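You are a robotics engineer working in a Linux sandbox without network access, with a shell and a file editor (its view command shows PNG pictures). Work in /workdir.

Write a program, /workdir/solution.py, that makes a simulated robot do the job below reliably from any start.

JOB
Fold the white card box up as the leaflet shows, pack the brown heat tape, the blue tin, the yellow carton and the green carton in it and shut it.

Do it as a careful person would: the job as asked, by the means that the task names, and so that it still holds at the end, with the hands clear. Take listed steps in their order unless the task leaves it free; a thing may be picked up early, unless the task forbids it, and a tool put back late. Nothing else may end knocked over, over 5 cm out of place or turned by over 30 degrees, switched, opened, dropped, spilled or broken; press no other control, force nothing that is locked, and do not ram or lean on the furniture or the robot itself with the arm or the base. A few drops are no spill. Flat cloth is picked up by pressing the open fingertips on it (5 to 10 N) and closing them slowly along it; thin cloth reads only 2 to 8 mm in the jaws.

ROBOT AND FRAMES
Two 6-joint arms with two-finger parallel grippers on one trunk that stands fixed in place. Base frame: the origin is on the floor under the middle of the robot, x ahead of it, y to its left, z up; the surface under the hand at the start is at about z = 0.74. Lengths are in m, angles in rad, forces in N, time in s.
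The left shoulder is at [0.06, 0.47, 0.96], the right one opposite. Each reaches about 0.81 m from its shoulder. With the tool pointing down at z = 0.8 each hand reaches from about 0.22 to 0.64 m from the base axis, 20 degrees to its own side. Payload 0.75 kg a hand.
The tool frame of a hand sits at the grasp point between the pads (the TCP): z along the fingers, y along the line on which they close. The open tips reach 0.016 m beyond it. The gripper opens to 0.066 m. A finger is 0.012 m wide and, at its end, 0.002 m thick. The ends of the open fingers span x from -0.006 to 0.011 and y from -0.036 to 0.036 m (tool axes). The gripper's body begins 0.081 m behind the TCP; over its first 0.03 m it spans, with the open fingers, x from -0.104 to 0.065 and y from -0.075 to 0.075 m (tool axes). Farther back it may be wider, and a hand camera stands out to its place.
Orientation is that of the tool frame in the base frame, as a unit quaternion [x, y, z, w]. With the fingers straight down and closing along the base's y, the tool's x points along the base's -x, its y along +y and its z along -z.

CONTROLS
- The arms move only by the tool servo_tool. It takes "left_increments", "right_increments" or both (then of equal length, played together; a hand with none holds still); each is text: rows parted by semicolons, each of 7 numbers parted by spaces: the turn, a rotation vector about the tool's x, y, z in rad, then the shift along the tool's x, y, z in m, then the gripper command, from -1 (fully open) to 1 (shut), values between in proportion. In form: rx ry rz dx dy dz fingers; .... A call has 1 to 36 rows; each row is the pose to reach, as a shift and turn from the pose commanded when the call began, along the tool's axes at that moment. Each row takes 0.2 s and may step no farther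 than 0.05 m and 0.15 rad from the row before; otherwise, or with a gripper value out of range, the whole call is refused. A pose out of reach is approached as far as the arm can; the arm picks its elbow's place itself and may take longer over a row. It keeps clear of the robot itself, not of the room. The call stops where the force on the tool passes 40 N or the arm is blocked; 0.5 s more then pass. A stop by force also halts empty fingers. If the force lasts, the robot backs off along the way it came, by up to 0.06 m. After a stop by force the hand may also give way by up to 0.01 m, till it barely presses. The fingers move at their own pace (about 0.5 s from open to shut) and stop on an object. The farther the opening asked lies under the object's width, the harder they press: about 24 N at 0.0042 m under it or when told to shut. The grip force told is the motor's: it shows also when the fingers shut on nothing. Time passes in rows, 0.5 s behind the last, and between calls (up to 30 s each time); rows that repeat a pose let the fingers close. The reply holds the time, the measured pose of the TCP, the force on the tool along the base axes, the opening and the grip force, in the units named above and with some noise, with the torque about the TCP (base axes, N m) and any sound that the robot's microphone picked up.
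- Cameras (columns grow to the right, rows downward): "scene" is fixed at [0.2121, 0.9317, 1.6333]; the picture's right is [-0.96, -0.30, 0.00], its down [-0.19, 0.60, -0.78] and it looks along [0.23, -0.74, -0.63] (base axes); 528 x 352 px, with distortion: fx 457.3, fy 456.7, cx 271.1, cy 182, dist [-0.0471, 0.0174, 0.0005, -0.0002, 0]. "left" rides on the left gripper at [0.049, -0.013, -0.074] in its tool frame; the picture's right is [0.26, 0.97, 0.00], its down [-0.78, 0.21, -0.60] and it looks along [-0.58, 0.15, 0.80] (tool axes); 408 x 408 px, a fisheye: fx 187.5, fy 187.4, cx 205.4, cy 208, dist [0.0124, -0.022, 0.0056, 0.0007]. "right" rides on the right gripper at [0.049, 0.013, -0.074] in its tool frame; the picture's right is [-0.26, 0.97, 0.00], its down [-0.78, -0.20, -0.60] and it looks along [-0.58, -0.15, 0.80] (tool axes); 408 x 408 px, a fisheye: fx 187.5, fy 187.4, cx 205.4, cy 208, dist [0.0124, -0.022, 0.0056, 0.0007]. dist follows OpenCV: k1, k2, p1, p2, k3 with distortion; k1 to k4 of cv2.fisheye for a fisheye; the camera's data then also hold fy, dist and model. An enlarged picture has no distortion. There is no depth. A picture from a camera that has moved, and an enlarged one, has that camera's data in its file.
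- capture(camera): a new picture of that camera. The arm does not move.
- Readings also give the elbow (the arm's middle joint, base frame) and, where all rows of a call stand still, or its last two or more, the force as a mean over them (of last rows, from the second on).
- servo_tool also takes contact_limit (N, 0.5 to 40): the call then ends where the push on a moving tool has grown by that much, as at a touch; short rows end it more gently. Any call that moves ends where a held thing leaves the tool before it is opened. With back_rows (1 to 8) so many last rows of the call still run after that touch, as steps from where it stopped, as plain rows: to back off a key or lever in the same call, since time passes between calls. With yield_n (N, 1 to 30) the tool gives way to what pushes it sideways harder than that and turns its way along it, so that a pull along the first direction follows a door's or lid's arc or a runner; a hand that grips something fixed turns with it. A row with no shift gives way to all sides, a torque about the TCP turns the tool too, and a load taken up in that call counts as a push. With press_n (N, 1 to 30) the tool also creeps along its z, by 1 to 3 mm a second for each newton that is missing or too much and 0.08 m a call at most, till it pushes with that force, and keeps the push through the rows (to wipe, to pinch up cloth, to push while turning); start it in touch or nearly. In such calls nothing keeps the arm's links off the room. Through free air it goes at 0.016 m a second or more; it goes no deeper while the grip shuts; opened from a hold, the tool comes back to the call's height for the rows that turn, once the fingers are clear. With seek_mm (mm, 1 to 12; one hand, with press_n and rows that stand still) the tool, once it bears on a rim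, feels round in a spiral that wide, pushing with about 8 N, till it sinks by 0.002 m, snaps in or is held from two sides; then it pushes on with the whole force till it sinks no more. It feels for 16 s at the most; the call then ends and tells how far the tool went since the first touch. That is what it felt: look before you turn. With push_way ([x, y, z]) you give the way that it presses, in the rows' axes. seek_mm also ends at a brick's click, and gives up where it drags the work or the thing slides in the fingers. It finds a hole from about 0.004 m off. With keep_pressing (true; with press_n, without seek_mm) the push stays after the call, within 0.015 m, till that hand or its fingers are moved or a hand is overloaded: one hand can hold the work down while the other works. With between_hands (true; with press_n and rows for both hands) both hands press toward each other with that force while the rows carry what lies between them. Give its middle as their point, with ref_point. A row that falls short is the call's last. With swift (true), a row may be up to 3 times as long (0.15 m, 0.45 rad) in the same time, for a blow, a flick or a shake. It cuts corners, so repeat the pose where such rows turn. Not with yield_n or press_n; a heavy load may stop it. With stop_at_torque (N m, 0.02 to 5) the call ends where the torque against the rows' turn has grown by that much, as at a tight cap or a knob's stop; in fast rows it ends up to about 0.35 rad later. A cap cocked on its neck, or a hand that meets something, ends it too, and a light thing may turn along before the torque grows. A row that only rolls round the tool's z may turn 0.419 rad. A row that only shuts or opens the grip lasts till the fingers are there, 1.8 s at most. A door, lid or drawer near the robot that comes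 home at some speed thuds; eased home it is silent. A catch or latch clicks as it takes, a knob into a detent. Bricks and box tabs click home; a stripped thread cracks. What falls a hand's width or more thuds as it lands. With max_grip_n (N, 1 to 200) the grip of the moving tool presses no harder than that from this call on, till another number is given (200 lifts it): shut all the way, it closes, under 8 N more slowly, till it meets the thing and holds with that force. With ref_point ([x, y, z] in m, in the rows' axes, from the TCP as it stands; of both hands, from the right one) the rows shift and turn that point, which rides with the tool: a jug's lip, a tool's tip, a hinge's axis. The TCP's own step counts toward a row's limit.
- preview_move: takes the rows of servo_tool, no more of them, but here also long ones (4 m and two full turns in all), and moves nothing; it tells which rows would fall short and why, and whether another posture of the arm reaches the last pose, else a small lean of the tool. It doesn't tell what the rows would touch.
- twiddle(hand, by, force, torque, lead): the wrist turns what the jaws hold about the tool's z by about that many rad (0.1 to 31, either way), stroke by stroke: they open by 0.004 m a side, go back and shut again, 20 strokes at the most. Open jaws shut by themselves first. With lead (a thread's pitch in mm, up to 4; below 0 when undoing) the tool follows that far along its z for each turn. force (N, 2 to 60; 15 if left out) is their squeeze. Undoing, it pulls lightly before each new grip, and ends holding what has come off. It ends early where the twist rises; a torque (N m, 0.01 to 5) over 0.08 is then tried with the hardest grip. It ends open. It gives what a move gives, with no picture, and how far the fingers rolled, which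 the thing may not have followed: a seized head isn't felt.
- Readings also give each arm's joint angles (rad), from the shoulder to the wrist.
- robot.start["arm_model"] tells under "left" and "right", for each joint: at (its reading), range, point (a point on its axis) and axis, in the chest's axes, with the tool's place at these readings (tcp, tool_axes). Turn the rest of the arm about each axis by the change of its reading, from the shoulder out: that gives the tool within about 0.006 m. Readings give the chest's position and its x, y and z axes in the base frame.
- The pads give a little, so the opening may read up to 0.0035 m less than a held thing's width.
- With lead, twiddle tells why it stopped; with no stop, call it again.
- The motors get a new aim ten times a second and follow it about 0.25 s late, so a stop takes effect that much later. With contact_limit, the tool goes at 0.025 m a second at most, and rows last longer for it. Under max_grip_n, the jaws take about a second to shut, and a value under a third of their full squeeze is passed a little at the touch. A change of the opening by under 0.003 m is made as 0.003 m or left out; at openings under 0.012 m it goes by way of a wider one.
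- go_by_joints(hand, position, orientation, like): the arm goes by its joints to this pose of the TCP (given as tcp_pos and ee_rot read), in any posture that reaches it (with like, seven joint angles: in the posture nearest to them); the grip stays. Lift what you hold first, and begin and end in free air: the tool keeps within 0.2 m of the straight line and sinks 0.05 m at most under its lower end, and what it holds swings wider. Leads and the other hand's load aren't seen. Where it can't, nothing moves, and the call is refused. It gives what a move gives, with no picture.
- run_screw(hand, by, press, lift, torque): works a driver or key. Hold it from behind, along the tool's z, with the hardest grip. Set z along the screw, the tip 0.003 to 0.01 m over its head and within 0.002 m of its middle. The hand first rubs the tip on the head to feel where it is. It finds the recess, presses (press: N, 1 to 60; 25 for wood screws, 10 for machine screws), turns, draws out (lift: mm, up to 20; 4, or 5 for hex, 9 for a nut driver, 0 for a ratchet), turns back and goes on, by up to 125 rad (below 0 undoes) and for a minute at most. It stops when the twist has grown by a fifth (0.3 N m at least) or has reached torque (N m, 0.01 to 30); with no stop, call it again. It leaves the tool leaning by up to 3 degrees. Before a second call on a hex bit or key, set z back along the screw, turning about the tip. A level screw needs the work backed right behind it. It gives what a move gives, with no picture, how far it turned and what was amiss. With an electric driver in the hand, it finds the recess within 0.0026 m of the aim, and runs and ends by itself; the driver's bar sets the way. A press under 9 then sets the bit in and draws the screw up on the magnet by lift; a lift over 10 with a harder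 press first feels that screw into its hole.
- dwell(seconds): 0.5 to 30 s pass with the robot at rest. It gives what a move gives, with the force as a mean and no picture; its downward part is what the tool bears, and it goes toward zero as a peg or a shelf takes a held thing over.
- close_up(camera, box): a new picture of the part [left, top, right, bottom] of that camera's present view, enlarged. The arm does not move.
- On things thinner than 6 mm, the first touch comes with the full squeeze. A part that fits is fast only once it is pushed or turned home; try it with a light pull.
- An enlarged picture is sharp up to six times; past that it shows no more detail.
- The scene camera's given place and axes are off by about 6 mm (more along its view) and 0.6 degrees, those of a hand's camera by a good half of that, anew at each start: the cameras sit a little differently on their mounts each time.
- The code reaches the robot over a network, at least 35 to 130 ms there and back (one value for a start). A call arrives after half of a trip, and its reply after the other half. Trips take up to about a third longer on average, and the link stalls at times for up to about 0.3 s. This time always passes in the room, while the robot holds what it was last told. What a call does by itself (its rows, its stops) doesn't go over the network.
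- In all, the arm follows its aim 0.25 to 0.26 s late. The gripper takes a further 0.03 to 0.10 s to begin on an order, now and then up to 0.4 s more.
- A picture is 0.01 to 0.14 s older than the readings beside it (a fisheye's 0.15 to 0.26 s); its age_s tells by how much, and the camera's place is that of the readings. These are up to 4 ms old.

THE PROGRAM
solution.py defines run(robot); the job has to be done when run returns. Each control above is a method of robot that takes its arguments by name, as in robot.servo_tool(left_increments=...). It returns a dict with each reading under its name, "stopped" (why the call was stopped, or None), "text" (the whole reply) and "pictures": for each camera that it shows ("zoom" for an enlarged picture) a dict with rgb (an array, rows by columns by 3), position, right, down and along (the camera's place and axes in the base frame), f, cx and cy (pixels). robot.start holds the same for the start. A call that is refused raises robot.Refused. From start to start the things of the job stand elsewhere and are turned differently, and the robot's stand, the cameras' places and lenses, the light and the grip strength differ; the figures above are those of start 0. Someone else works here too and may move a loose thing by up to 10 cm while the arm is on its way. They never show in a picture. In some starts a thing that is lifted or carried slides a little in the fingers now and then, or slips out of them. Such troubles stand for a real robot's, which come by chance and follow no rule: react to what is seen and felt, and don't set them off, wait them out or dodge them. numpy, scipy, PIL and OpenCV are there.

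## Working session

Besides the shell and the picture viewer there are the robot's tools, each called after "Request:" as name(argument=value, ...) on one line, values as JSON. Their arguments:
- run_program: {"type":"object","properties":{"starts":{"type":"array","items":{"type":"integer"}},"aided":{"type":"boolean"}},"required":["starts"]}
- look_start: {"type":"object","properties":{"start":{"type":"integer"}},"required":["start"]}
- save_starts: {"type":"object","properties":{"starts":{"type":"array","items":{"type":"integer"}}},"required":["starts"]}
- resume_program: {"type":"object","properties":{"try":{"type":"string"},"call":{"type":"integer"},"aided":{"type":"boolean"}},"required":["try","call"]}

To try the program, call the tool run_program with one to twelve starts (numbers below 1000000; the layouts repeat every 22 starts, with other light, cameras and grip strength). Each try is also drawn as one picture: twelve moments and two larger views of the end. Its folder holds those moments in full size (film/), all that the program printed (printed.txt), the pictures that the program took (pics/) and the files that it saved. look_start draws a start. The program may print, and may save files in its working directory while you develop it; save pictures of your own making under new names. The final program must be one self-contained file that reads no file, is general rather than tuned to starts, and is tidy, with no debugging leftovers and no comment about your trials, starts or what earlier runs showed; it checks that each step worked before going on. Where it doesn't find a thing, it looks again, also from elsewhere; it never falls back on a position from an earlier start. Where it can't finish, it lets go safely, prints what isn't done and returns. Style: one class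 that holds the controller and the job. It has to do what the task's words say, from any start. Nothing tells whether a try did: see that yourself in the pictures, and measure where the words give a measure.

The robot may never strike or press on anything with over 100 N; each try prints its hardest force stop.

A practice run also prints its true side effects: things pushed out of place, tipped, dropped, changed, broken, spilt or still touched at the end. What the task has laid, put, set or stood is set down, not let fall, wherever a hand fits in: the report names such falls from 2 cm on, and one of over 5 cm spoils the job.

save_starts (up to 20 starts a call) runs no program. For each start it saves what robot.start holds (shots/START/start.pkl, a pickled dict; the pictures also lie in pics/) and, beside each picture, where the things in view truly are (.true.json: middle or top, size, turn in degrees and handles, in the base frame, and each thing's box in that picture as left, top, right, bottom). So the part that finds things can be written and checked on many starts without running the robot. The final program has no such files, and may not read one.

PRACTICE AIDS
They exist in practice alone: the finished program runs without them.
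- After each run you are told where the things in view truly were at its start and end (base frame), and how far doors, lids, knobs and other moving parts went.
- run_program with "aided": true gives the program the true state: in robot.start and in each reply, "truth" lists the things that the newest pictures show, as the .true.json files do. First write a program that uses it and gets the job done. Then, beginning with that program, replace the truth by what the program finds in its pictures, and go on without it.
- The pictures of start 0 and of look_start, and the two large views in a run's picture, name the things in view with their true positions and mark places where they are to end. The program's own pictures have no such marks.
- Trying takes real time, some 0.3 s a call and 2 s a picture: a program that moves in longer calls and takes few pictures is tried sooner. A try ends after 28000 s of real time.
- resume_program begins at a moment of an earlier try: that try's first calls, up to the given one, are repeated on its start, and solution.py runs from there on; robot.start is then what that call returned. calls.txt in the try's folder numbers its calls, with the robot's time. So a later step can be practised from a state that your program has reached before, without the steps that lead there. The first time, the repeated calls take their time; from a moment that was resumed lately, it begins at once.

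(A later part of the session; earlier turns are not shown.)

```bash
        if missing:
            raise Trouble(f'the {missing[0]} cannot be found')

    def resting(self, place):
        """A thing's pose with its foot on the box's floor or on the table, whichever is under it."""
        inside = covers(0, apply(inv(self.box()), place[None, :3, 3]))[0]
        return shift((TABLE_Z + inside * CARD - place[2, 3]) * Z) @ place

    def grasp(self, place, heading, lean, roll=0.0):
        """Tool pose that holds a thing at this place, leaning towards the heading, where the hand's camera is."""
        R = turn(Z * heading) @ turn(Y * lean * DEG) @ turn(X * roll * DEG) @ axes(-Z, X)
        height = (4 + 5 * np.sin(lean * DEG) + 20 * np.sin(abs(roll) * DEG)) * MM
        return pose(R, place[:3, 3] + height * Z - R @ TIP)

    def room(self, hand, tool, opening, item):
        """How much room a hand has in this pose among the box, the other things and the stands behind them."""
        if np.linalg.norm(apply(tool, -0.2 * Z) - self.arm[hand].point[1]) > 0.593:
            return -np.inf
        fingers, body = apply(tool, finger_points(opening)), apply(tool, HAND_BODY)
        frames, others = self.frames(), [other for other in self.items if other is not item]
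        behind = max(other.pose[0, 3] for other in self.items) + 0.04
        return min(distance_to_box(frames, fingers[fingers[:, 2] > TABLE_Z + 0.012]), distance_to_box(frames, body) - 6 * MM,
                   body[:, 2].min() - TABLE_Z - 0.02, behind - (body[:, 0] - 0.55 * (body[:, 2] - TABLE_Z)).max(),
                   *(distance_to_item(other, fingers) for other in others))

    def plan_move(self, item, goal):
        """The hand, the grasp and the pose of setting down that leave most room and tilt the thing least."""
        options, leans = [], range(0, 43, 6)
        for hand in HANDS:
            home = np.arctan2(*(self.arm[hand].point[1] - item.pose[:3, 3])[1::-1])
            headings = home + np.arange(-6, 7) * 15 * DEG if item.round else rotvec(item.pose)[2] + np.array([0, np.pi])
            for heading in (h for h in headings if abs(wrap(h - home)) < 110 * DEG):
                turned = heading if goal.keep_turn else rotvec(self.box())[2] + SIDE[hand] * np.pi / 2
                ends = {lean: self.room(hand, self.grasp(goal.pose, turned, lean), item.width + 6 * MM, item) for lean in leans}
                for lean, roll in ((a, b) for a in leans for b in ((0,) if item.round else (0, -9, 9))):
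                    room = self.room(hand, self.grasp(item.pose, heading, lean, roll), item.width + 14 * MM, item)
                    for end, end_room in ends.items():
                        cost = abs(lean - 15) + 2 * abs(end - lean) + 4 * abs(roll) + 8 * abs(wrap(heading - turned))
                        cost += 12 * (np.maximum(5 - np.array([room, end_room]) / MM, 0)).sum()
                        if min(room, end_room) > -MM and abs(end - lean) < 25:
                            options.append(SimpleNamespace(cost=cost, hand=hand, heading=heading, lean=lean, roll=roll, turned=turned, end=end))
        if not options:
            raise Setback(f'there is no room to take the {item.name}')
        return min(options, key=lambda option: option.cost)

    def pick(self, item, goal):
        """Take a thing, after a close look has shown that it still lies there; gives the plan that was followed."""
        plan, opening = self.plan_move(item, goal), item.width + 14 * MM
        self.note_plan(item, plan)
        hand = plan.hand
        self.stand_by(OTHER[hand])
        self.reach(hand, shift(45 * MM * Z) @ self.grasp(item.pose, plan.heading, plan.lean, plan.roll), opening, hold=3)
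        place, fill = self.see_item(self.picture(hand), item, item.pose[:3, 3], 0.04)
        self.tell(item, place, fill)
        turned = 0 if item.round else wrap(2 * (rotvec(place)[2] - plan.heading)) / 2
        if fill < 0.4 or np.linalg.norm(gap(place, item.pose)[:3]) > 12 * MM or abs(turned) > 12 * DEG:
            raise Setback('it is not where it was')
        item.pose, plan.heading = place, plan.heading + turned
        grasp = self.grasp(place, plan.heading, plan.lean, plan.roll)
        self.move(speed=0.06, hold=1, **{hand: shift(20 * MM * Z) @ grasp})
        self.settle(hand, within=1.5 * MM)
        self.move(speed=0.04, hold=1, **{hand: grasp})
        self.note('at', hand)
        self.play({hand: [(self.plan[hand], 0, np.zeros(3))]}, hold=6, max_grip_n=ITEM_GRIP)
        self.note('gripped', hand, item.width)
        self.check_hold(hand, item)
        self.carrying = True
        return plan

    def check_hold(self, hand, item):
        if not -6 * MM < self.opening[hand] - item.width < 5 * MM:
            raise Setback('it is not in the fingers')

    def move_item(self, item, goal):
        """Carry a thing just over the height of the box's walls, and set it down."""
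        plan = self.pick(item, goal)
        hand, up = plan.hand, shift((TABLE_Z + CARRY - item.pose[2, 3]) * Z)
        over = shift((TABLE_Z + CARRY - goal.pose[2, 3]) * Z) @ goal.pose
        path = [up @ self.planned(hand), self.grasp(over, plan.turned, plan.lean, plan.roll)]
        if self.route(hand, [(path[1], 0, np.zeros(3))], 1) is None:
            path[1] = self.grasp(over, plan.turned, plan.end, plan.roll)
        u, v, _ = apply(inv(self.box()), item.pose[:3, 3])
        if u > 0.1 and v < -0.03 and not goal.keep_turn:
            path.insert(1, shift(self.box()[:3, 0] * 0.1) @ path[1])
        self.move(speed=0.1, hold=3, grip=ITEM_GRIP, **{hand: path})
        self.check_hold(hand, item)
        wanted = inv(self.box()) @ goal.pose
        view = self.picture(hand) if goal.keep_turn else self.look(hand)
        tips = apply(self.tool(hand), TIP)
        held, fill = self.see_item(view, item, tips - (apply(path[-1], TIP) - over[:3, 3]), 0.015)
        self.tell(item, held, fill)
        place = goal.pose if goal.keep_turn else self.box() @ wanted
        if fill > 0.4:
            place = shift(np.clip((tips - held[:3, 3]) * (1, 1, 0), -12 * MM, 12 * MM)) @ place
        down = self.grasp(place, plan.turned, plan.end)
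        self.move(speed=0.05, hold=1, grip=ITEM_GRIP, **{hand: [shift(40 * MM * Z) @ down, shift(22 * MM * Z) @ down]})
        self.settle(hand, within=1.5 * MM)
        self.move(speed=0.03, hold=2, grip=ITEM_GRIP, **{hand: [down, (down, 0, -2 * Z)]})
        self.note('down', hand)
        self.carrying = False
        self.move(speed=0.03, hold=3, **{hand: (down, item.width + 6 * MM)})
        self.move(speed=0.08, hold=3, **{hand: [shift(45 * MM * Z) @ down, (shift(60 * MM * Z) @ down, JAW_MAX)]})
        item.pose, fill = self.see_item(self.picture(hand), item, place[:3, 3], 0.03)
        self.tell(item, item.pose, fill)
        if fill < 0.4:
            raise Setback('it is not where it was set down')

    def bring(self, what, item, done, choose):
        """Move a thing to the goal that is chosen for it, finding it anew if it gets lost on the way."""
        def step(attempt):
            try:
                self.move_item(item, choose(item))
            except Setback as setback:
                print(f'{what}: {setback}')
                self.withdraw()
                self.find_box()
                self.find_items(self.items)

        self.until(what, lambda: done(item), step, tries=6)

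    def clear_way(self, places):
        """Set aside the things that lie where the blank or the fingers will be at these working places."""
        poses = [blend(a, b, t) for a, b in zip([self.box()] + places, places) for t in np.linspace(0.2, 1, 5)]
        swept = np.concatenate([apply(box, RIMS.at) for box in poses] + [apply(box, FINGER_SPOTS) for box in places])

        def clear(item, place=None, by=3 * MM):
            return distance_to_item(item, swept, place) > by

        def aside(item):
            farthest = max(0.55, *(other.pose[0, 3] for other in self.items))
            steps = sorted(((x, y, 0) for x in np.arange(0, 0.13, 0.008) for y in np.arange(-0.12, 0.121, 0.01)), key=np.linalg.norm)
            for margin, step in ((m, s) for m in (25 * MM, 15 * MM, 5 * MM) for s in steps):
                place = shift(step) @ item.pose
                rim = np.concatenate([item_corners(item, place) * t + np.roll(item_corners(item, place), 1, 0) * (1 - t) for t in (0, 0.5)])
                if (place[0, 3] <= farthest and -0.16 < place[1, 3] < 0.3 and clear(item, place, 10 * MM)
                        and all(distance_to_item(other, rim) > margin for other in self.items if other is not item)):
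                    return SimpleNamespace(pose=place, keep_turn=True)
            raise Trouble(f'there is no free place for the {item.name}')

        for item in self.items:
            self.bring(f'setting the {item.name} aside', item, clear, aside)

    def packed(self, item):
        u, v = np.abs(apply(inv(self.box()), item_corners(item, item.pose))[:, :2] - (0, -5 * MM)).max(0)
        return u < 70 * MM and v < 63 * MM

    def pack(self):
        def slot(item):
            return SimpleNamespace(pose=self.box() @ shift((*item.slot, CARD / 2)), keep_turn=False)

        self.find_items(self.items)
        for item in self.items:
            self.bring(f'packing the {item.name}', item, self.packed, slot)
        for hand in HANDS:
            self.stand_by(hand)

    # ------------------------------------------------------------ the job

    def prepare_table(self):
        self.get_bearings()
        x = np.clip(self.box()[0, 3], 0.367, 0.397)
        self.places = [pose(turn(Z * -5 * DEG), (x, y, TABLE_Z + CARD / 2)) for y in (0.063, 0.105, 0.06)]
        self.find_items(self.items)
        self.clear_way(self.places)
        self.slide_box(self.places[0])

    def make_lid(self):
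        self.slide_box(self.places[1])
        self.crease_lid()
        self.slide_box(self.places[2])
        self.until('raising the back wall', lambda: self.fold('back') > 22, self.raise_back, ['back', 'lid'])

    def shut(self):
        self.until('shutting the lid', lambda: self.fold('back') > 80 and self.fold('back') + self.fold('lid') > 174,
                   self.shut_lid, ['back', 'lid'], tries=3)

    def steps(self):
        return [('making room', self.prepare_table), ('folding the sides', self.fold_sides), ('folding the ears', self.fold_ears),
                ('folding the front wall', self.fold_front), ('folding the back wall and the lid', self.make_lid),
                ('packing', self.pack), ('shutting the box', self.shut)]
EOF
python3 - <<'EOF'
p='/workdir/src/a_base.py'; s=open(p).read()
s=s.replace("ITEM_HEIGHT = 16 * MM\n","ITEM_HEIGHT, CARRY, ITEM_GRIP = 16 * MM, 47 * MM, 18\n")
s=s.replace('''SIDE_U, END_V, EAR_V, WALL = 81.6 * MM, 71.6 * MM, 68.4 * MM, 38 * MM
''','''SIDE_U, EAR_V = 81.6 * MM, 68.4 * MM
FRONT = ('front', 'top', 'inner')
FRONT_HOLD = dict(u=0, v=-0.05, lean=40, opening=25 * MM, force=15)
FINGER_SPOTS = np.array([(138, 30, 0), (138, 55, 0), (126, -190, 0), (126, -213, 0), (0, 172, 0)]) * MM
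''')
open(p,'w').write(s)
EOF
cat > src/dev.py <<'EOF'


# ================================================================ development only
import pickle, os, sys, traceback
np.set_printoptions(precision=1, suppress=True, linewidth=200, floatmode='fixed')
TRUE_NAMES = {'front wall': 'front', 'wall top': 'top', 'inner wall': 'inner', 'back wall': 'back', 'lid': 'lid', 'lid flap': 'flap',
              'left side': 'side+', 'right side': 'side-', 'left front ear': 'front ear+', 'right front ear': 'front ear-',
              'left back ear': 'back ear+', 'right back ear': 'back ear-', 'left lid wing': 'wing+', 'right lid wing': 'wing-'}
SNAPS, LOOKS, LOG = {}, [], []
HELP, PEEK = True, True


def log(*a):
    LOG.append(' '.join(map(str, a)))


class Counter:
    def __init__(self, robot, n=0):
        self._r, self.n, self.last = robot, n, robot.start
        self.start, self.Refused = robot.start, robot.Refused

    def __getattr__(self, k):
        def f(**kw):
            self.n += 1
            self.last = getattr(self._r, k)(**kw)
            return self.last
        return f


class Dev(BoxPacker):
    verbose, stage = False, 0

    def truth(self):
        out = {}
        for t in self.robot.last.get('truth') or []:
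            n = t['name'].replace('white card box ', '')
            if n in TRUE_NAMES: out[TRUE_NAMES[n]] = t['now']
            elif t['name'] == 'white card box': out['box'] = t
            else: out[t['name']] = t
        return out

    def picture(self, hand):
        self.view = BoxPacker.picture(self, hand)
        return self.view

    def look(self, hand, slid=3 * MM):
        before = pickle.dumps(self.state()); failed = None; who = sys._getframe(1).f_code.co_name
        try: BoxPacker.look(self, hand, slid)
        except Setback as e: failed = e
        t, view, b = self.truth(), self.view, self.x[SLOT['box']]
        share = view.hit @ view.rims.weight / (view.rims.weight.sum() + 3)
        LOOKS.append(dict(n=self.robot.n, who=who, hand=hand, slid=slid, state=before, truth=t))
        s = '#%d %s %s %.0f %.0f %.1f fit %.2f/%.0f' % (self.robot.n, who, hand[0], b[0] * 1000, b[1] * 1000, b[5] / DEG, share, view.rims.weight.sum())
        if 'box' in t:
            c = t['box']['centre']; yaw = wrap((t['box']['yaw'] - 180) * DEG)
            s += ' (T%+.0f %+.0f %+.0f%s)' % ((c[0] - b[0]) * 1000, (c[1] - b[1]) * 1000, (yaw - b[5]) / DEG, ' tilt %s' % t['box']['tilt'] if t['box']['tilt'] else '')
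        bad = False
        for n in PANELS.names[1:]:
            a = t.get(n, self.fold(n)); said = self.__dict__.setdefault('said', {})
            off = n in t and abs(self.fold(n) - a) > 2.5
            if abs(a - said.get(n, 0)) > 1.4 or off:
                s += ' | %s %s%.0f' % (n, '%.0f/T' % self.fold(n) if off else '' if n in t else '~', a); said[n] = a
            if HELP and n in t and abs(self.fold(n) - a) > 4: self.expect(n, a, 1.5); bad = True
        log(s + (' FAILED' if failed else '')); self.snap()
        if failed or bad: self.overlay(view, who)
        if failed and HELP and 'box' in t and np.linalg.norm(b[:2] - c[:2]) < .015 and slid < .03:
            for n in PANELS.names[1:]:
                if n in t: self.expect(n, t[n], 1)
            self.fit_box(view); failed = None
        if failed: raise failed
        return view

    def overlay(self, view, tag):
        im = cv2.resize(view.rgb[:, :, ::-1], None, fx=2, fy=2, interpolation=cv2.INTER_CUBIC)
        if hasattr(view, 'hit'):
            for p, hit in zip(view.rims.pixels, view.hit):
                cv2.circle(im, tuple(int(round((c + .5) * 2 - .5)) for c in p), 1, (0, 200, 0) if hit else (0, 0, 255), -1)
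        cv2.imwrite('o%03d_%s.jpg' % (self.robot.n, tag), im)

    def peek(self, hand, tag):
        if not PEEK: return
        self.robot.capture(camera=hand); t = self.truth(); said = self.__dict__.setdefault('said', {}); s = ''
        for n in PANELS.names[1:]:
            if n in t and abs(t[n] - said.get(n, 0)) > 1.4: s += ' | %s %.0f' % (n, t[n]); said[n] = t[n]
        if 'box' in t:
            d = (t['box']['centre'][:2] - self.box()[:2, 3]) * 1000
            s += ' (T%+.0f %+.0f%s)' % (*d, ' tilt %s' % t['box']['tilt'] if t['box']['tilt'] else '')
        log('  #%d %s%s' % (self.robot.n, tag, s)); self.snap()

    def tell(self, item, place, fill):
        t = self.truth().get(item.name); s = ''
        if t: s = ' (T%+.0f %+.0f %+.0f%s tilt %s)' % (*(t['centre'] - place[:3, 3] - .008 * Z) * 1000, '' if item.round else ' %+.0f' % (wrap(2 * (t['yaw'] * DEG - rotvec(place)[2])) / 2 / DEG), t['tilt'])
        log('  #%d %s %s %.0f %.0f fill %.2f%s box %s' % (self.robot.n, sys._getframe(1).f_code.co_name, item.name.split()[0], *place[:2, 3] * 1000, fill, s, apply(inv(self.box()), place[:3, 3])[:2] * 1000))

    def note_plan(self, item, p):
        log('  plan', item.name, p.hand, 'heading %.0f>%.0f lean %d>%d roll %d cost %.0f' % (p.heading / DEG, p.turned / DEG, p.lean, p.end, p.roll, p.cost))

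    def after_call(self, aims):
        self.snap()
        if self.verbose:
            B = self.box()
            log('  #%d' % self.robot.n, *['%s tip %s miss %s w %.1f/%.0fN F %s' % (h[0], apply(inv(B) @ self.tool(h), TIP) * 1000, B[:3, :3].T @ self.miss(h) * 1000, self.opening[h] * 1000, self.reply[h + '_grip_force'], B[:3, :3].T @ self.reply[h + '_force']) for h in aims])
        for line in self.reply['text'].split('\n'):
            if any(w in line for w in ('sound', 'click', 'thud', 'heard', 'short')): log('  #%d' % self.robot.n, line[:200])
        if self.reply['stopped']: log('  #%d STOP' % self.robot.n, [f.name for f in traceback.extract_stack()][-5:-2], self.reply['stopped'][:100])

    def state(self):
        d = {k: v for k, v in self.__dict__.items() if k not in ('robot', 'view', 'reply', 'items')}
        d['reply'] = {k: v for k, v in self.reply.items() if k not in ('pictures', 'truth', 'arm_model')}
        d['items'] = [i.pose for i in self.items]
        return d

    def snap(self):
        SNAPS[self.robot.n] = pickle.dumps((self.robot.n, self.state()))

    def save(self, tag):
        self.snap(); log('CHECKPOINT', tag, 'call', self.robot.n, 't', self.reply['time_s'])
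        import zlib
        open('snaps.z', 'wb').write(zlib.compress(pickle.dumps((SNAPS, LOOKS)), 1)); open('log.txt', 'w').write('\n'.join(LOG) + '\n')

    @classmethod
    def load(cls, robot, n, d):
        self = cls.__new__(cls); self.__dict__.update(d); self.robot = Counter(robot, n); self.items = make_items()
        for i, p in zip(self.items, d['items']): i.pose = p
        return self

    def note(self, tag, hand, expect=None):
        B = self.box()[:3, :3].T
        log('   #%d %s %s w %.1f%s/%.0fN miss %s F %s' % (self.robot.n, tag, hand[0], self.opening[hand] * 1000, '' if expect is None else '(%.1f)' % (expect * 1000), self.reply[hand + '_grip_force'], B @ self.miss(hand) * 1000, np.round(B @ self.reply[hand + '_force']).astype(int)))

    def go(self, last=7):
        for k, (what, step) in enumerate(self.steps()):
            if self.stage <= k < last:
                step(); self.stage = k + 1; self.save(what)
        if last == 7: self.withdraw()


def run(robot):
    j = Dev.load(robot, *pickle.loads(CK)) if 'CK' in globals() else Dev(Counter(robot))
    try:
        job(j)
    except Exception as e:
        log(traceback.format_exc()[-900:]); print('FAIL stage', j.stage, repr(e))
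    j.save('end')
EOF
cat > mk.sh <<'EOF'
#!/bin/bash
# mk.sh exp.py [run_folder_prefix call]: builds a development solution.py
cd /workdir
cat src/[a-c]_*.py src/dev.py > solution.py
if [ -n "$2" ]; then python3 -c "
import sys,zlib,base64,pickle,glob
d=pickle.loads(zlib.decompress(open(glob.glob('runs/$2*/snaps.z')[0],'rb').read()))[0][int('$3')]
print('import zlib,base64\nCK=zlib.decompress(base64.b64decode(%r))'%base64.b64encode(zlib.compress(d)))" >> solution.py; fi
cat $1 >> solution.py
python3 -m py_compile solution.py
EOF
python3 - <<'EOF'
p='/workdir/dev/off.py'; s=open(p).read()
s=s.replace('''    def check(self, cam, tag, fit=True): pass
''','''    def look(self, hand, slid=0):
        self.robot.n += 1; self.pics += 1
        d = np.diag(self.cov).copy(); d[SLOT['folds']] = 1e-6; self.cov = np.diag(d)
    def picture(self, hand): self.robot.n += 1; self.pics += 1
    def learn_white(self, view): pass
    def fit_fingers(self, *a): pass
    def tell(self, *a): pass
    def check_hold(self, *a): pass
    def note_plan(self, item, p):
        self.plans.append('%s %s %.0f l%d>%d r%d c%.0f' % (item.name[:2], p.hand[0], p.heading / DEG, p.lean, p.end, p.roll, p.cost))
    def see_item(self, view, item, centre, span):
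        if span > .1 or span == .04: return item.pose, 1
        if span == .015: return shift(centre), 1
        P = pose(turn(Z * np.arctan2(*self.tool(self.last_hand)[1::-1, 0])), centre); return P, 1
    def roll_front(self, k):
        Dev.roll_front(self, k); self.heard = 'click click'
    def recover(self, c): raise Trouble('setback')
    def find_box(self): raise Trouble('setback')
''').replace("n = max(len(r) for r in routes.values());","self.last_hand = list(routes)[0]; n = max(len(r) for r in routes.values());")
s=s.replace("j.rows, j.elbow, j.worst = 0, 9, {}","j.rows, j.elbow, j.worst, j.pics, j.plans = 0, 9, {}, 0, []")
s=s.replace("dwell=lambda **k: None","dwell=lambda **k: None, close_up=lambda **k: {'pictures': {'zoom': pickle.load(open('/workdir/shots/0/start.pkl', 'rb'))['pictures']['left']}}")
s=s.replace("'rows', self.rows)","'rows', self.rows, 'pics', self.pics)")
s=s.replace("for i_, F in enumerate(self.frames()):\n                    if abs(F[2, 2])","for i_, F in enumerate(self.frames()):\n                    if not down or abs(F[2, 2])")
s+='''
import json
def layout(s):
    T = {t['name']: t for c in ('scene', 'left', 'right') for t in json.load(open('/workdir/shots/%d/pics/000_%s.true.json' % (s, c)))['things']}
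    t = T['white card box']; j = offline(s, (*t['centre'][:2], wrap((t['yaw'] - 180) * DEG) / DEG))
    for it in j.items: it.pose = pose(turn(Z * T[it.name]['yaw'] * DEG), (*T[it.name]['centre'][:2], TABLE_Z))
    return j
'''
open(p,'w').write(s)
EOF
cat > dev/t9.py <<'EOF'
exec(open('/workdir/dev/off.py').read())
j=layout(int(sys.argv[1])); t0=time.time()
j.go(); print(j.plans, time.time()-t0)
EOF
python3 dev/t9.py 1
```

```text
   ['get_bearings', 'calibrate', 'move'] 955 wristbend 2 l
   ['get_bearings', 'calibrate', 'move'] 955 wristbend 5 l
   ['get_bearings', 'calibrate', 'move'] 955 wristbend 8 r
   ['get_bearings', 'calibrate', 'move'] 955 wristbend 12 r
-- making room calls 60 rows 455 pics 18
   ['stroke', 'lever_up', 'move'] 1055 stand 11 lrail
   ['step', 'swing', 'move'] 1100 stand 9 lrail
   ['step', 'swing', 'move'] 1101 hands 25 ldummy/dummy; stand 15 lrail
   ['step', 'swing', 'move'] 1109 hands 25 ldummy/dummy
   ['stroke', 'lever_up', 'move'] 1061 wristbend 12 l
   ['until', 'stroke', 'lever_up'] 1074 wristbend 12 l
   ['step', 'swing', 'move'] 1101 hands 27 rdummy/dummy
   ['step', 'swing', 'move'] 1109 hands 27 rdummy/dummy
-- folding the sides calls 104 rows 697 pics 28
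   ['<lambda>', 'fold_ear', 'move'] 1173 hands 5 ldummy/dummy
   ['<lambda>', 'fold_ear', 'move'] 1176 hands 5 ldummy/dummy
   ['<lambda>', 'fold_ear', 'move'] 1173 hands 5 ldummy/dummy; stand 13 rrail
   ['<lambda>', 'fold_ear', 'move'] 1176 hands 5 ldummy/dummy
   ['<lambda>', 'fold_ear', 'move'] 1173 hands 6 rdummy/dummy
   ['<lambda>', 'fold_ear', 'move'] 1176 hands 6 rdummy/dummy
   ['<lambda>', 'fold_ear', 'move'] 1173 hands 6 rdummy/dummy
   ['<lambda>', 'fold_ear', 'move'] 1176 hands 6 rdummy/dummy
   ['square_side', 'reach', 'travel'] 871 hands 3 ldummy/dummy
-- folding the ears calls 146 rows 1043 pics 40
   ['swing', 'hold_down', 'move'] 903 table 29 rcam
   ['raise_front', 'swing', 'move'] 1101 hands 20 rdummy/rail; table 29 rcam
   ['raise_front', 'swing', 'move'] 1109 hands 20 rdummy/rail; table 29 rcam
   ['roll_front', 'roll_front', 'move'] 1250 table 29 rcam
   ['roll_front', 'roll_front', 'move'] 1256 hands 19 rdummy/rail
   ['roll_front', 'roll_front', 'move'] 1256 hands 22 rdummy/rail
   ['roll_front', 'roll_front', 'move'] 1256 hands 27 rdummy/rail
   ['roll_front', 'roll_front', 'move'] 1262 hands 27 rdummy/rail
   ['roll_front', 'roll_front', 'move'] 1262 hands 27 rdummy/rail
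   ['roll_front', 'roll_front', 'move'] 1262 hands 26 rdummy/rail
   ['roll_front', 'roll_front', 'move'] 1262 hands 26 rdummy/rail
   ['roll_front', 'roll_front', 'move'] 1262 hands 26 rdummy/rail
   ['roll_front', 'roll_front', 'move'] 1262 hands 26 rdummy/rail
   ['roll_front', 'roll_front', 'move'] 1262 hands 26 rdummy/rail
   ['roll_front', 'roll_front', 'move'] 1264 hands 26 rdummy/rail
   ['roll_front', 'roll_front', 'move'] 1265 hands 17 lrail/dummy
   ['stand_by', 'reach', 'travel'] 871 hands 21 rdummy/rail
   ['stand_by', 'let_go', 'move'] 878 table 29 rcam
-- folding the front wall calls 188 rows 1358 pics 45
   ['stroke', 'lever_up', 'move'] 1054 stand -2 rrail
   ['stroke', 'lever_up', 'move'] 1055 stand -4 rrail
   ['until', 'stroke', 'lever_up'] 1074 stand 8 rrail
   ['stroke', 'lever_up', 'move'] 1061 stand 13 rrail
   ['step', 'swing', 'move'] 1100 stand -11 rrail
   ['step', 'swing', 'move'] 1101 hands 15 ldummy/palm; stand -5 rrail
   ['step', 'swing', 'move'] 1109 hands 15 ldummy/palm
   ['stand_by', 'let_go', 'move'] 878 hands 22 lrail/dummy
   ['stand_by', 'reach', 'travel'] 871 hands 15 rdummy/rail
   ['step', 'swing', 'move'] 1101 hands 17 rdummy/dummy
   ['step', 'swing', 'move'] 1109 hands 17 rdummy/dummy
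   ['step', 'swing', 'move'] 1101 hands 17 rrail/dummy
   ['step', 'swing', 'move'] 1109 hands 17 rrail/dummy
   ['until', 'drag', 'move'] 1000 box 13 lcam/inner
   ['until', 'raise_back', 'move'] 1297 hands 10 ldummy/rail; F:wing- -1 r
   ['until', 'raise_back', 'move'] 1299 hands 10 ldummy/rail
-- folding the back wall and the lid calls 281 rows 2018 pics 63
   ['pick', 'reach', 'travel'] 871 elbow 31 l
packing the yellow carton: there is no room to take the yellow cartonTraceback (most recent call last):
  File "<string>", line 1509, in step
  File "<string>", line 1473, in move_item
  File "<string>", line 1445, in pick
  File "<string>", line 1440, in plan_move
Setback: there is no room to take the yellow carton

During handling of the above exception, another exception occurred:

Traceback (most recent call last):
  File "/workdir/dev/t9.py", line 3, in <module>
    j.go(); print(j.plans, time.time()-t0)
    ~~~~^^
  File "<string>", line 1711, in go
  File "<string>", line 1550, in pack
  File "<string>", line 1516, in bring
  File "<string>", line 913, in until
  File "<string>", line 1513, in step
  File "<string>", line 87, in find_box
Trouble: setback
```

```bash
cd /workdir && ls -la . src dev exp | head -120 && wc -l src/*.py && cat mk.sh
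```

```text
.:
total 144
drwxr-xr-x 11 agent agent  4096 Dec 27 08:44 .
drwxr-xr-x 22 root  root   4096 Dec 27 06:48 ..
drwxr-xr-x  2 agent agent  4096 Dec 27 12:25 __pycache__
drwxr-xr-x  2 agent agent  4096 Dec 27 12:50 dev
drwxr-xr-x  2 agent agent  4096 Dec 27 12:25 exp
-rwxr-xr-x  1 agent agent   490 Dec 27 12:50 mk.sh
drwxr-xr-x  2 agent agent  4096 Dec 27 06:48 pics
drwxr-xr-x 61 agent agent  4096 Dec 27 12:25 runs
drwxr-xr-x 24 agent agent  4096 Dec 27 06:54 shots
-rw-r--r--  1 agent agent 89913 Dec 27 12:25 solution.py
drwxr-xr-x  2 agent agent  4096 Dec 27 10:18 src
drwxr-xr-x  3 agent agent  4096 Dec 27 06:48 start0
drwxr-xr-x  3 agent agent  4096 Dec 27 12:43 tmp

dev:
total 84
drwxr-xr-x  2 agent agent 4096 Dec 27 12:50 .
drwxr-xr-x 11 agent agent 4096 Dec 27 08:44 ..
-rw-r--r--  1 agent agent 2227 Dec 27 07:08 cam.py
-rw-r--r--  1 agent agent 2482 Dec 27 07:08 fitfinger.py
-rw-r--r--  1 agent agent 2865 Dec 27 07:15 kin.py
-rw-r--r--  1 agent agent 1382 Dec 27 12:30 layouts.py
-rw-r--r--  1 agent agent 2666 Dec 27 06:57 lib0.py
-rw-r--r--  1 agent agent 7323 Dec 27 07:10 model.py
-rw-r--r--  1 agent agent  640 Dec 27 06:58 mont.py
-rw-r--r--  1 agent agent 7511 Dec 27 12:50 off.py
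-rw-r--r--  1 agent agent 2623 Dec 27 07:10 t1.py
-rw-r--r--  1 agent agent 2460 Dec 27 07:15 t2.py
-rw-r--r--  1 agent agent  981 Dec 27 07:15 t3.py
-rw-r--r--  1 agent agent 1473 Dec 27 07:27 t4.py
-rw-r--r--  1 agent agent 1414 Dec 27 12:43 t5.py
-rw-r--r--  1 agent agent 2098 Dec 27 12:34 t6.py
-rw-r--r--  1 agent agent 1301 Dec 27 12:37 t7.py
-rw-r--r--  1 agent agent  697 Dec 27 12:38 t8.py
-rw-r--r--  1 agent agent  123 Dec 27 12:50 t9.py

exp:
total 168
drwxr-xr-x  2 agent agent 4096 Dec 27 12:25 .
drwxr-xr-x 11 agent agent 4096 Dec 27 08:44 ..
-rw-r--r--  1 agent agent  221 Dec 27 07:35 e1.py
-rw-r--r--  1 agent agent  391 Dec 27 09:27 e10.py
-rw-r--r--  1 agent agent  651 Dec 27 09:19 e11.py
-rw-r--r--  1 agent agent 2456 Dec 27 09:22 e12.py
-rw-r--r--  1 agent agent  347 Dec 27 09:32 e13.py
-rw-r--r--  1 agent agent  115 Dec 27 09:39 e14.py
-rw-r--r--  1 agent agent  992 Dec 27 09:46 e15.py
-rw-r--r--  1 agent agent  681 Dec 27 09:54 e16.py
-rw-r--r--  1 agent agent 1216 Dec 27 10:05 e17.py
-rw-r--r--  1 agent agent  650 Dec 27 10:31 e18.py
-rw-r--r--  1 agent agent 1092 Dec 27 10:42 e19.py
-rw-r--r--  1 agent agent 1669 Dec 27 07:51 e2.py
-rw-r--r--  1 agent agent  363 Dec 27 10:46 e20.py
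-rw-r--r--  1 agent agent  839 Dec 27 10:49 e21.py
-rw-r--r--  1 agent agent 1179 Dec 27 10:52 e22.py
-rw-r--r--  1 agent agent 2469 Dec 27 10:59 e23.py
-rw-r--r--  1 agent agent  568 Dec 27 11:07 e24.py
-rw-r--r--  1 agent agent  460 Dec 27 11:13 e25.py
-rw-r--r--  1 agent agent 2096 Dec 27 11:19 e26.py
-rw-r--r--  1 agent agent 2268 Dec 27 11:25 e27.py
-rw-r--r--  1 agent agent 1930 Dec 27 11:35 e28.py
-rw-r--r--  1 agent agent 2199 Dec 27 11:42 e29.py
-rw-r--r--  1 agent agent 1350 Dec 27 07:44 e3.py
-rw-r--r--  1 agent agent 2525 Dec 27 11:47 e30.py
-rw-r--r--  1 agent agent 1401 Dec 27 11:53 e31.py
-rw-r--r--  1 agent agent 1564 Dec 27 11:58 e32.py
-rw-r--r--  1 agent agent 3685 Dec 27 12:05 e33.py
-rw-r--r--  1 agent agent 4085 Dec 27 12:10 e34.py
-rw-r--r--  1 agent agent 5060 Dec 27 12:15 e35.py
-rw-r--r--  1 agent agent 5187 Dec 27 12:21 e36.py
-rw-r--r--  1 agent agent 5553 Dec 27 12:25 e37.py
-rw-r--r--  1 agent agent 1593 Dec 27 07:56 e4.py
-rw-r--r--  1 agent agent  996 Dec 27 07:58 e5.py
-rw-r--r--  1 agent agent 2418 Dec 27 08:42 e6.py
-rw-r--r--  1 agent agent 2018 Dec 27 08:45 e7.py
-rw-r--r--  1 agent agent  623 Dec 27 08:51 e8.py
-rw-r--r--  1 agent agent 1525 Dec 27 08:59 e9.py

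src:
total 104
drwxr-xr-x  2 agent agent  4096 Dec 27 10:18 .
drwxr-xr-x 11 agent agent  4096 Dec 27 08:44 ..
-rw-r--r--  1 agent agent 18212 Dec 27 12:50 a_base.py
-rw-r--r--  1 agent agent 24748 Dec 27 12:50 b_ctrl.py
-rw-r--r--  1 agent agent 40738 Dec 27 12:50 c_job.py
-rw-r--r--  1 agent agent  7408 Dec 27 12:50 dev.py
  409 src/a_base.py
  443 src/b_ctrl.py
  725 src/c_job.py
  144 src/dev.py
 1721 total
#!/bin/bash
# mk.sh exp.py [run_folder_prefix call]: builds a development solution.py
cd /workdir
cat src/[a-c]_*.py src/dev.py > solution.py
if [ -n "$2" ]; then python3 -c "
import sys,zlib,base64,pickle,glob
d=pickle.loads(zlib.decompress(open(glob.glob('runs/$2*/snaps.z')[0],'rb').read()))[0][int('$3')]
print('import zlib,base64\nCK=zlib.decompress(base64.b64decode(%r))'%base64.b64encode(zlib.compress(d)))" >> solution.py; fi
cat $1 >> solution.py
python3 -m py_compile solution.py
```

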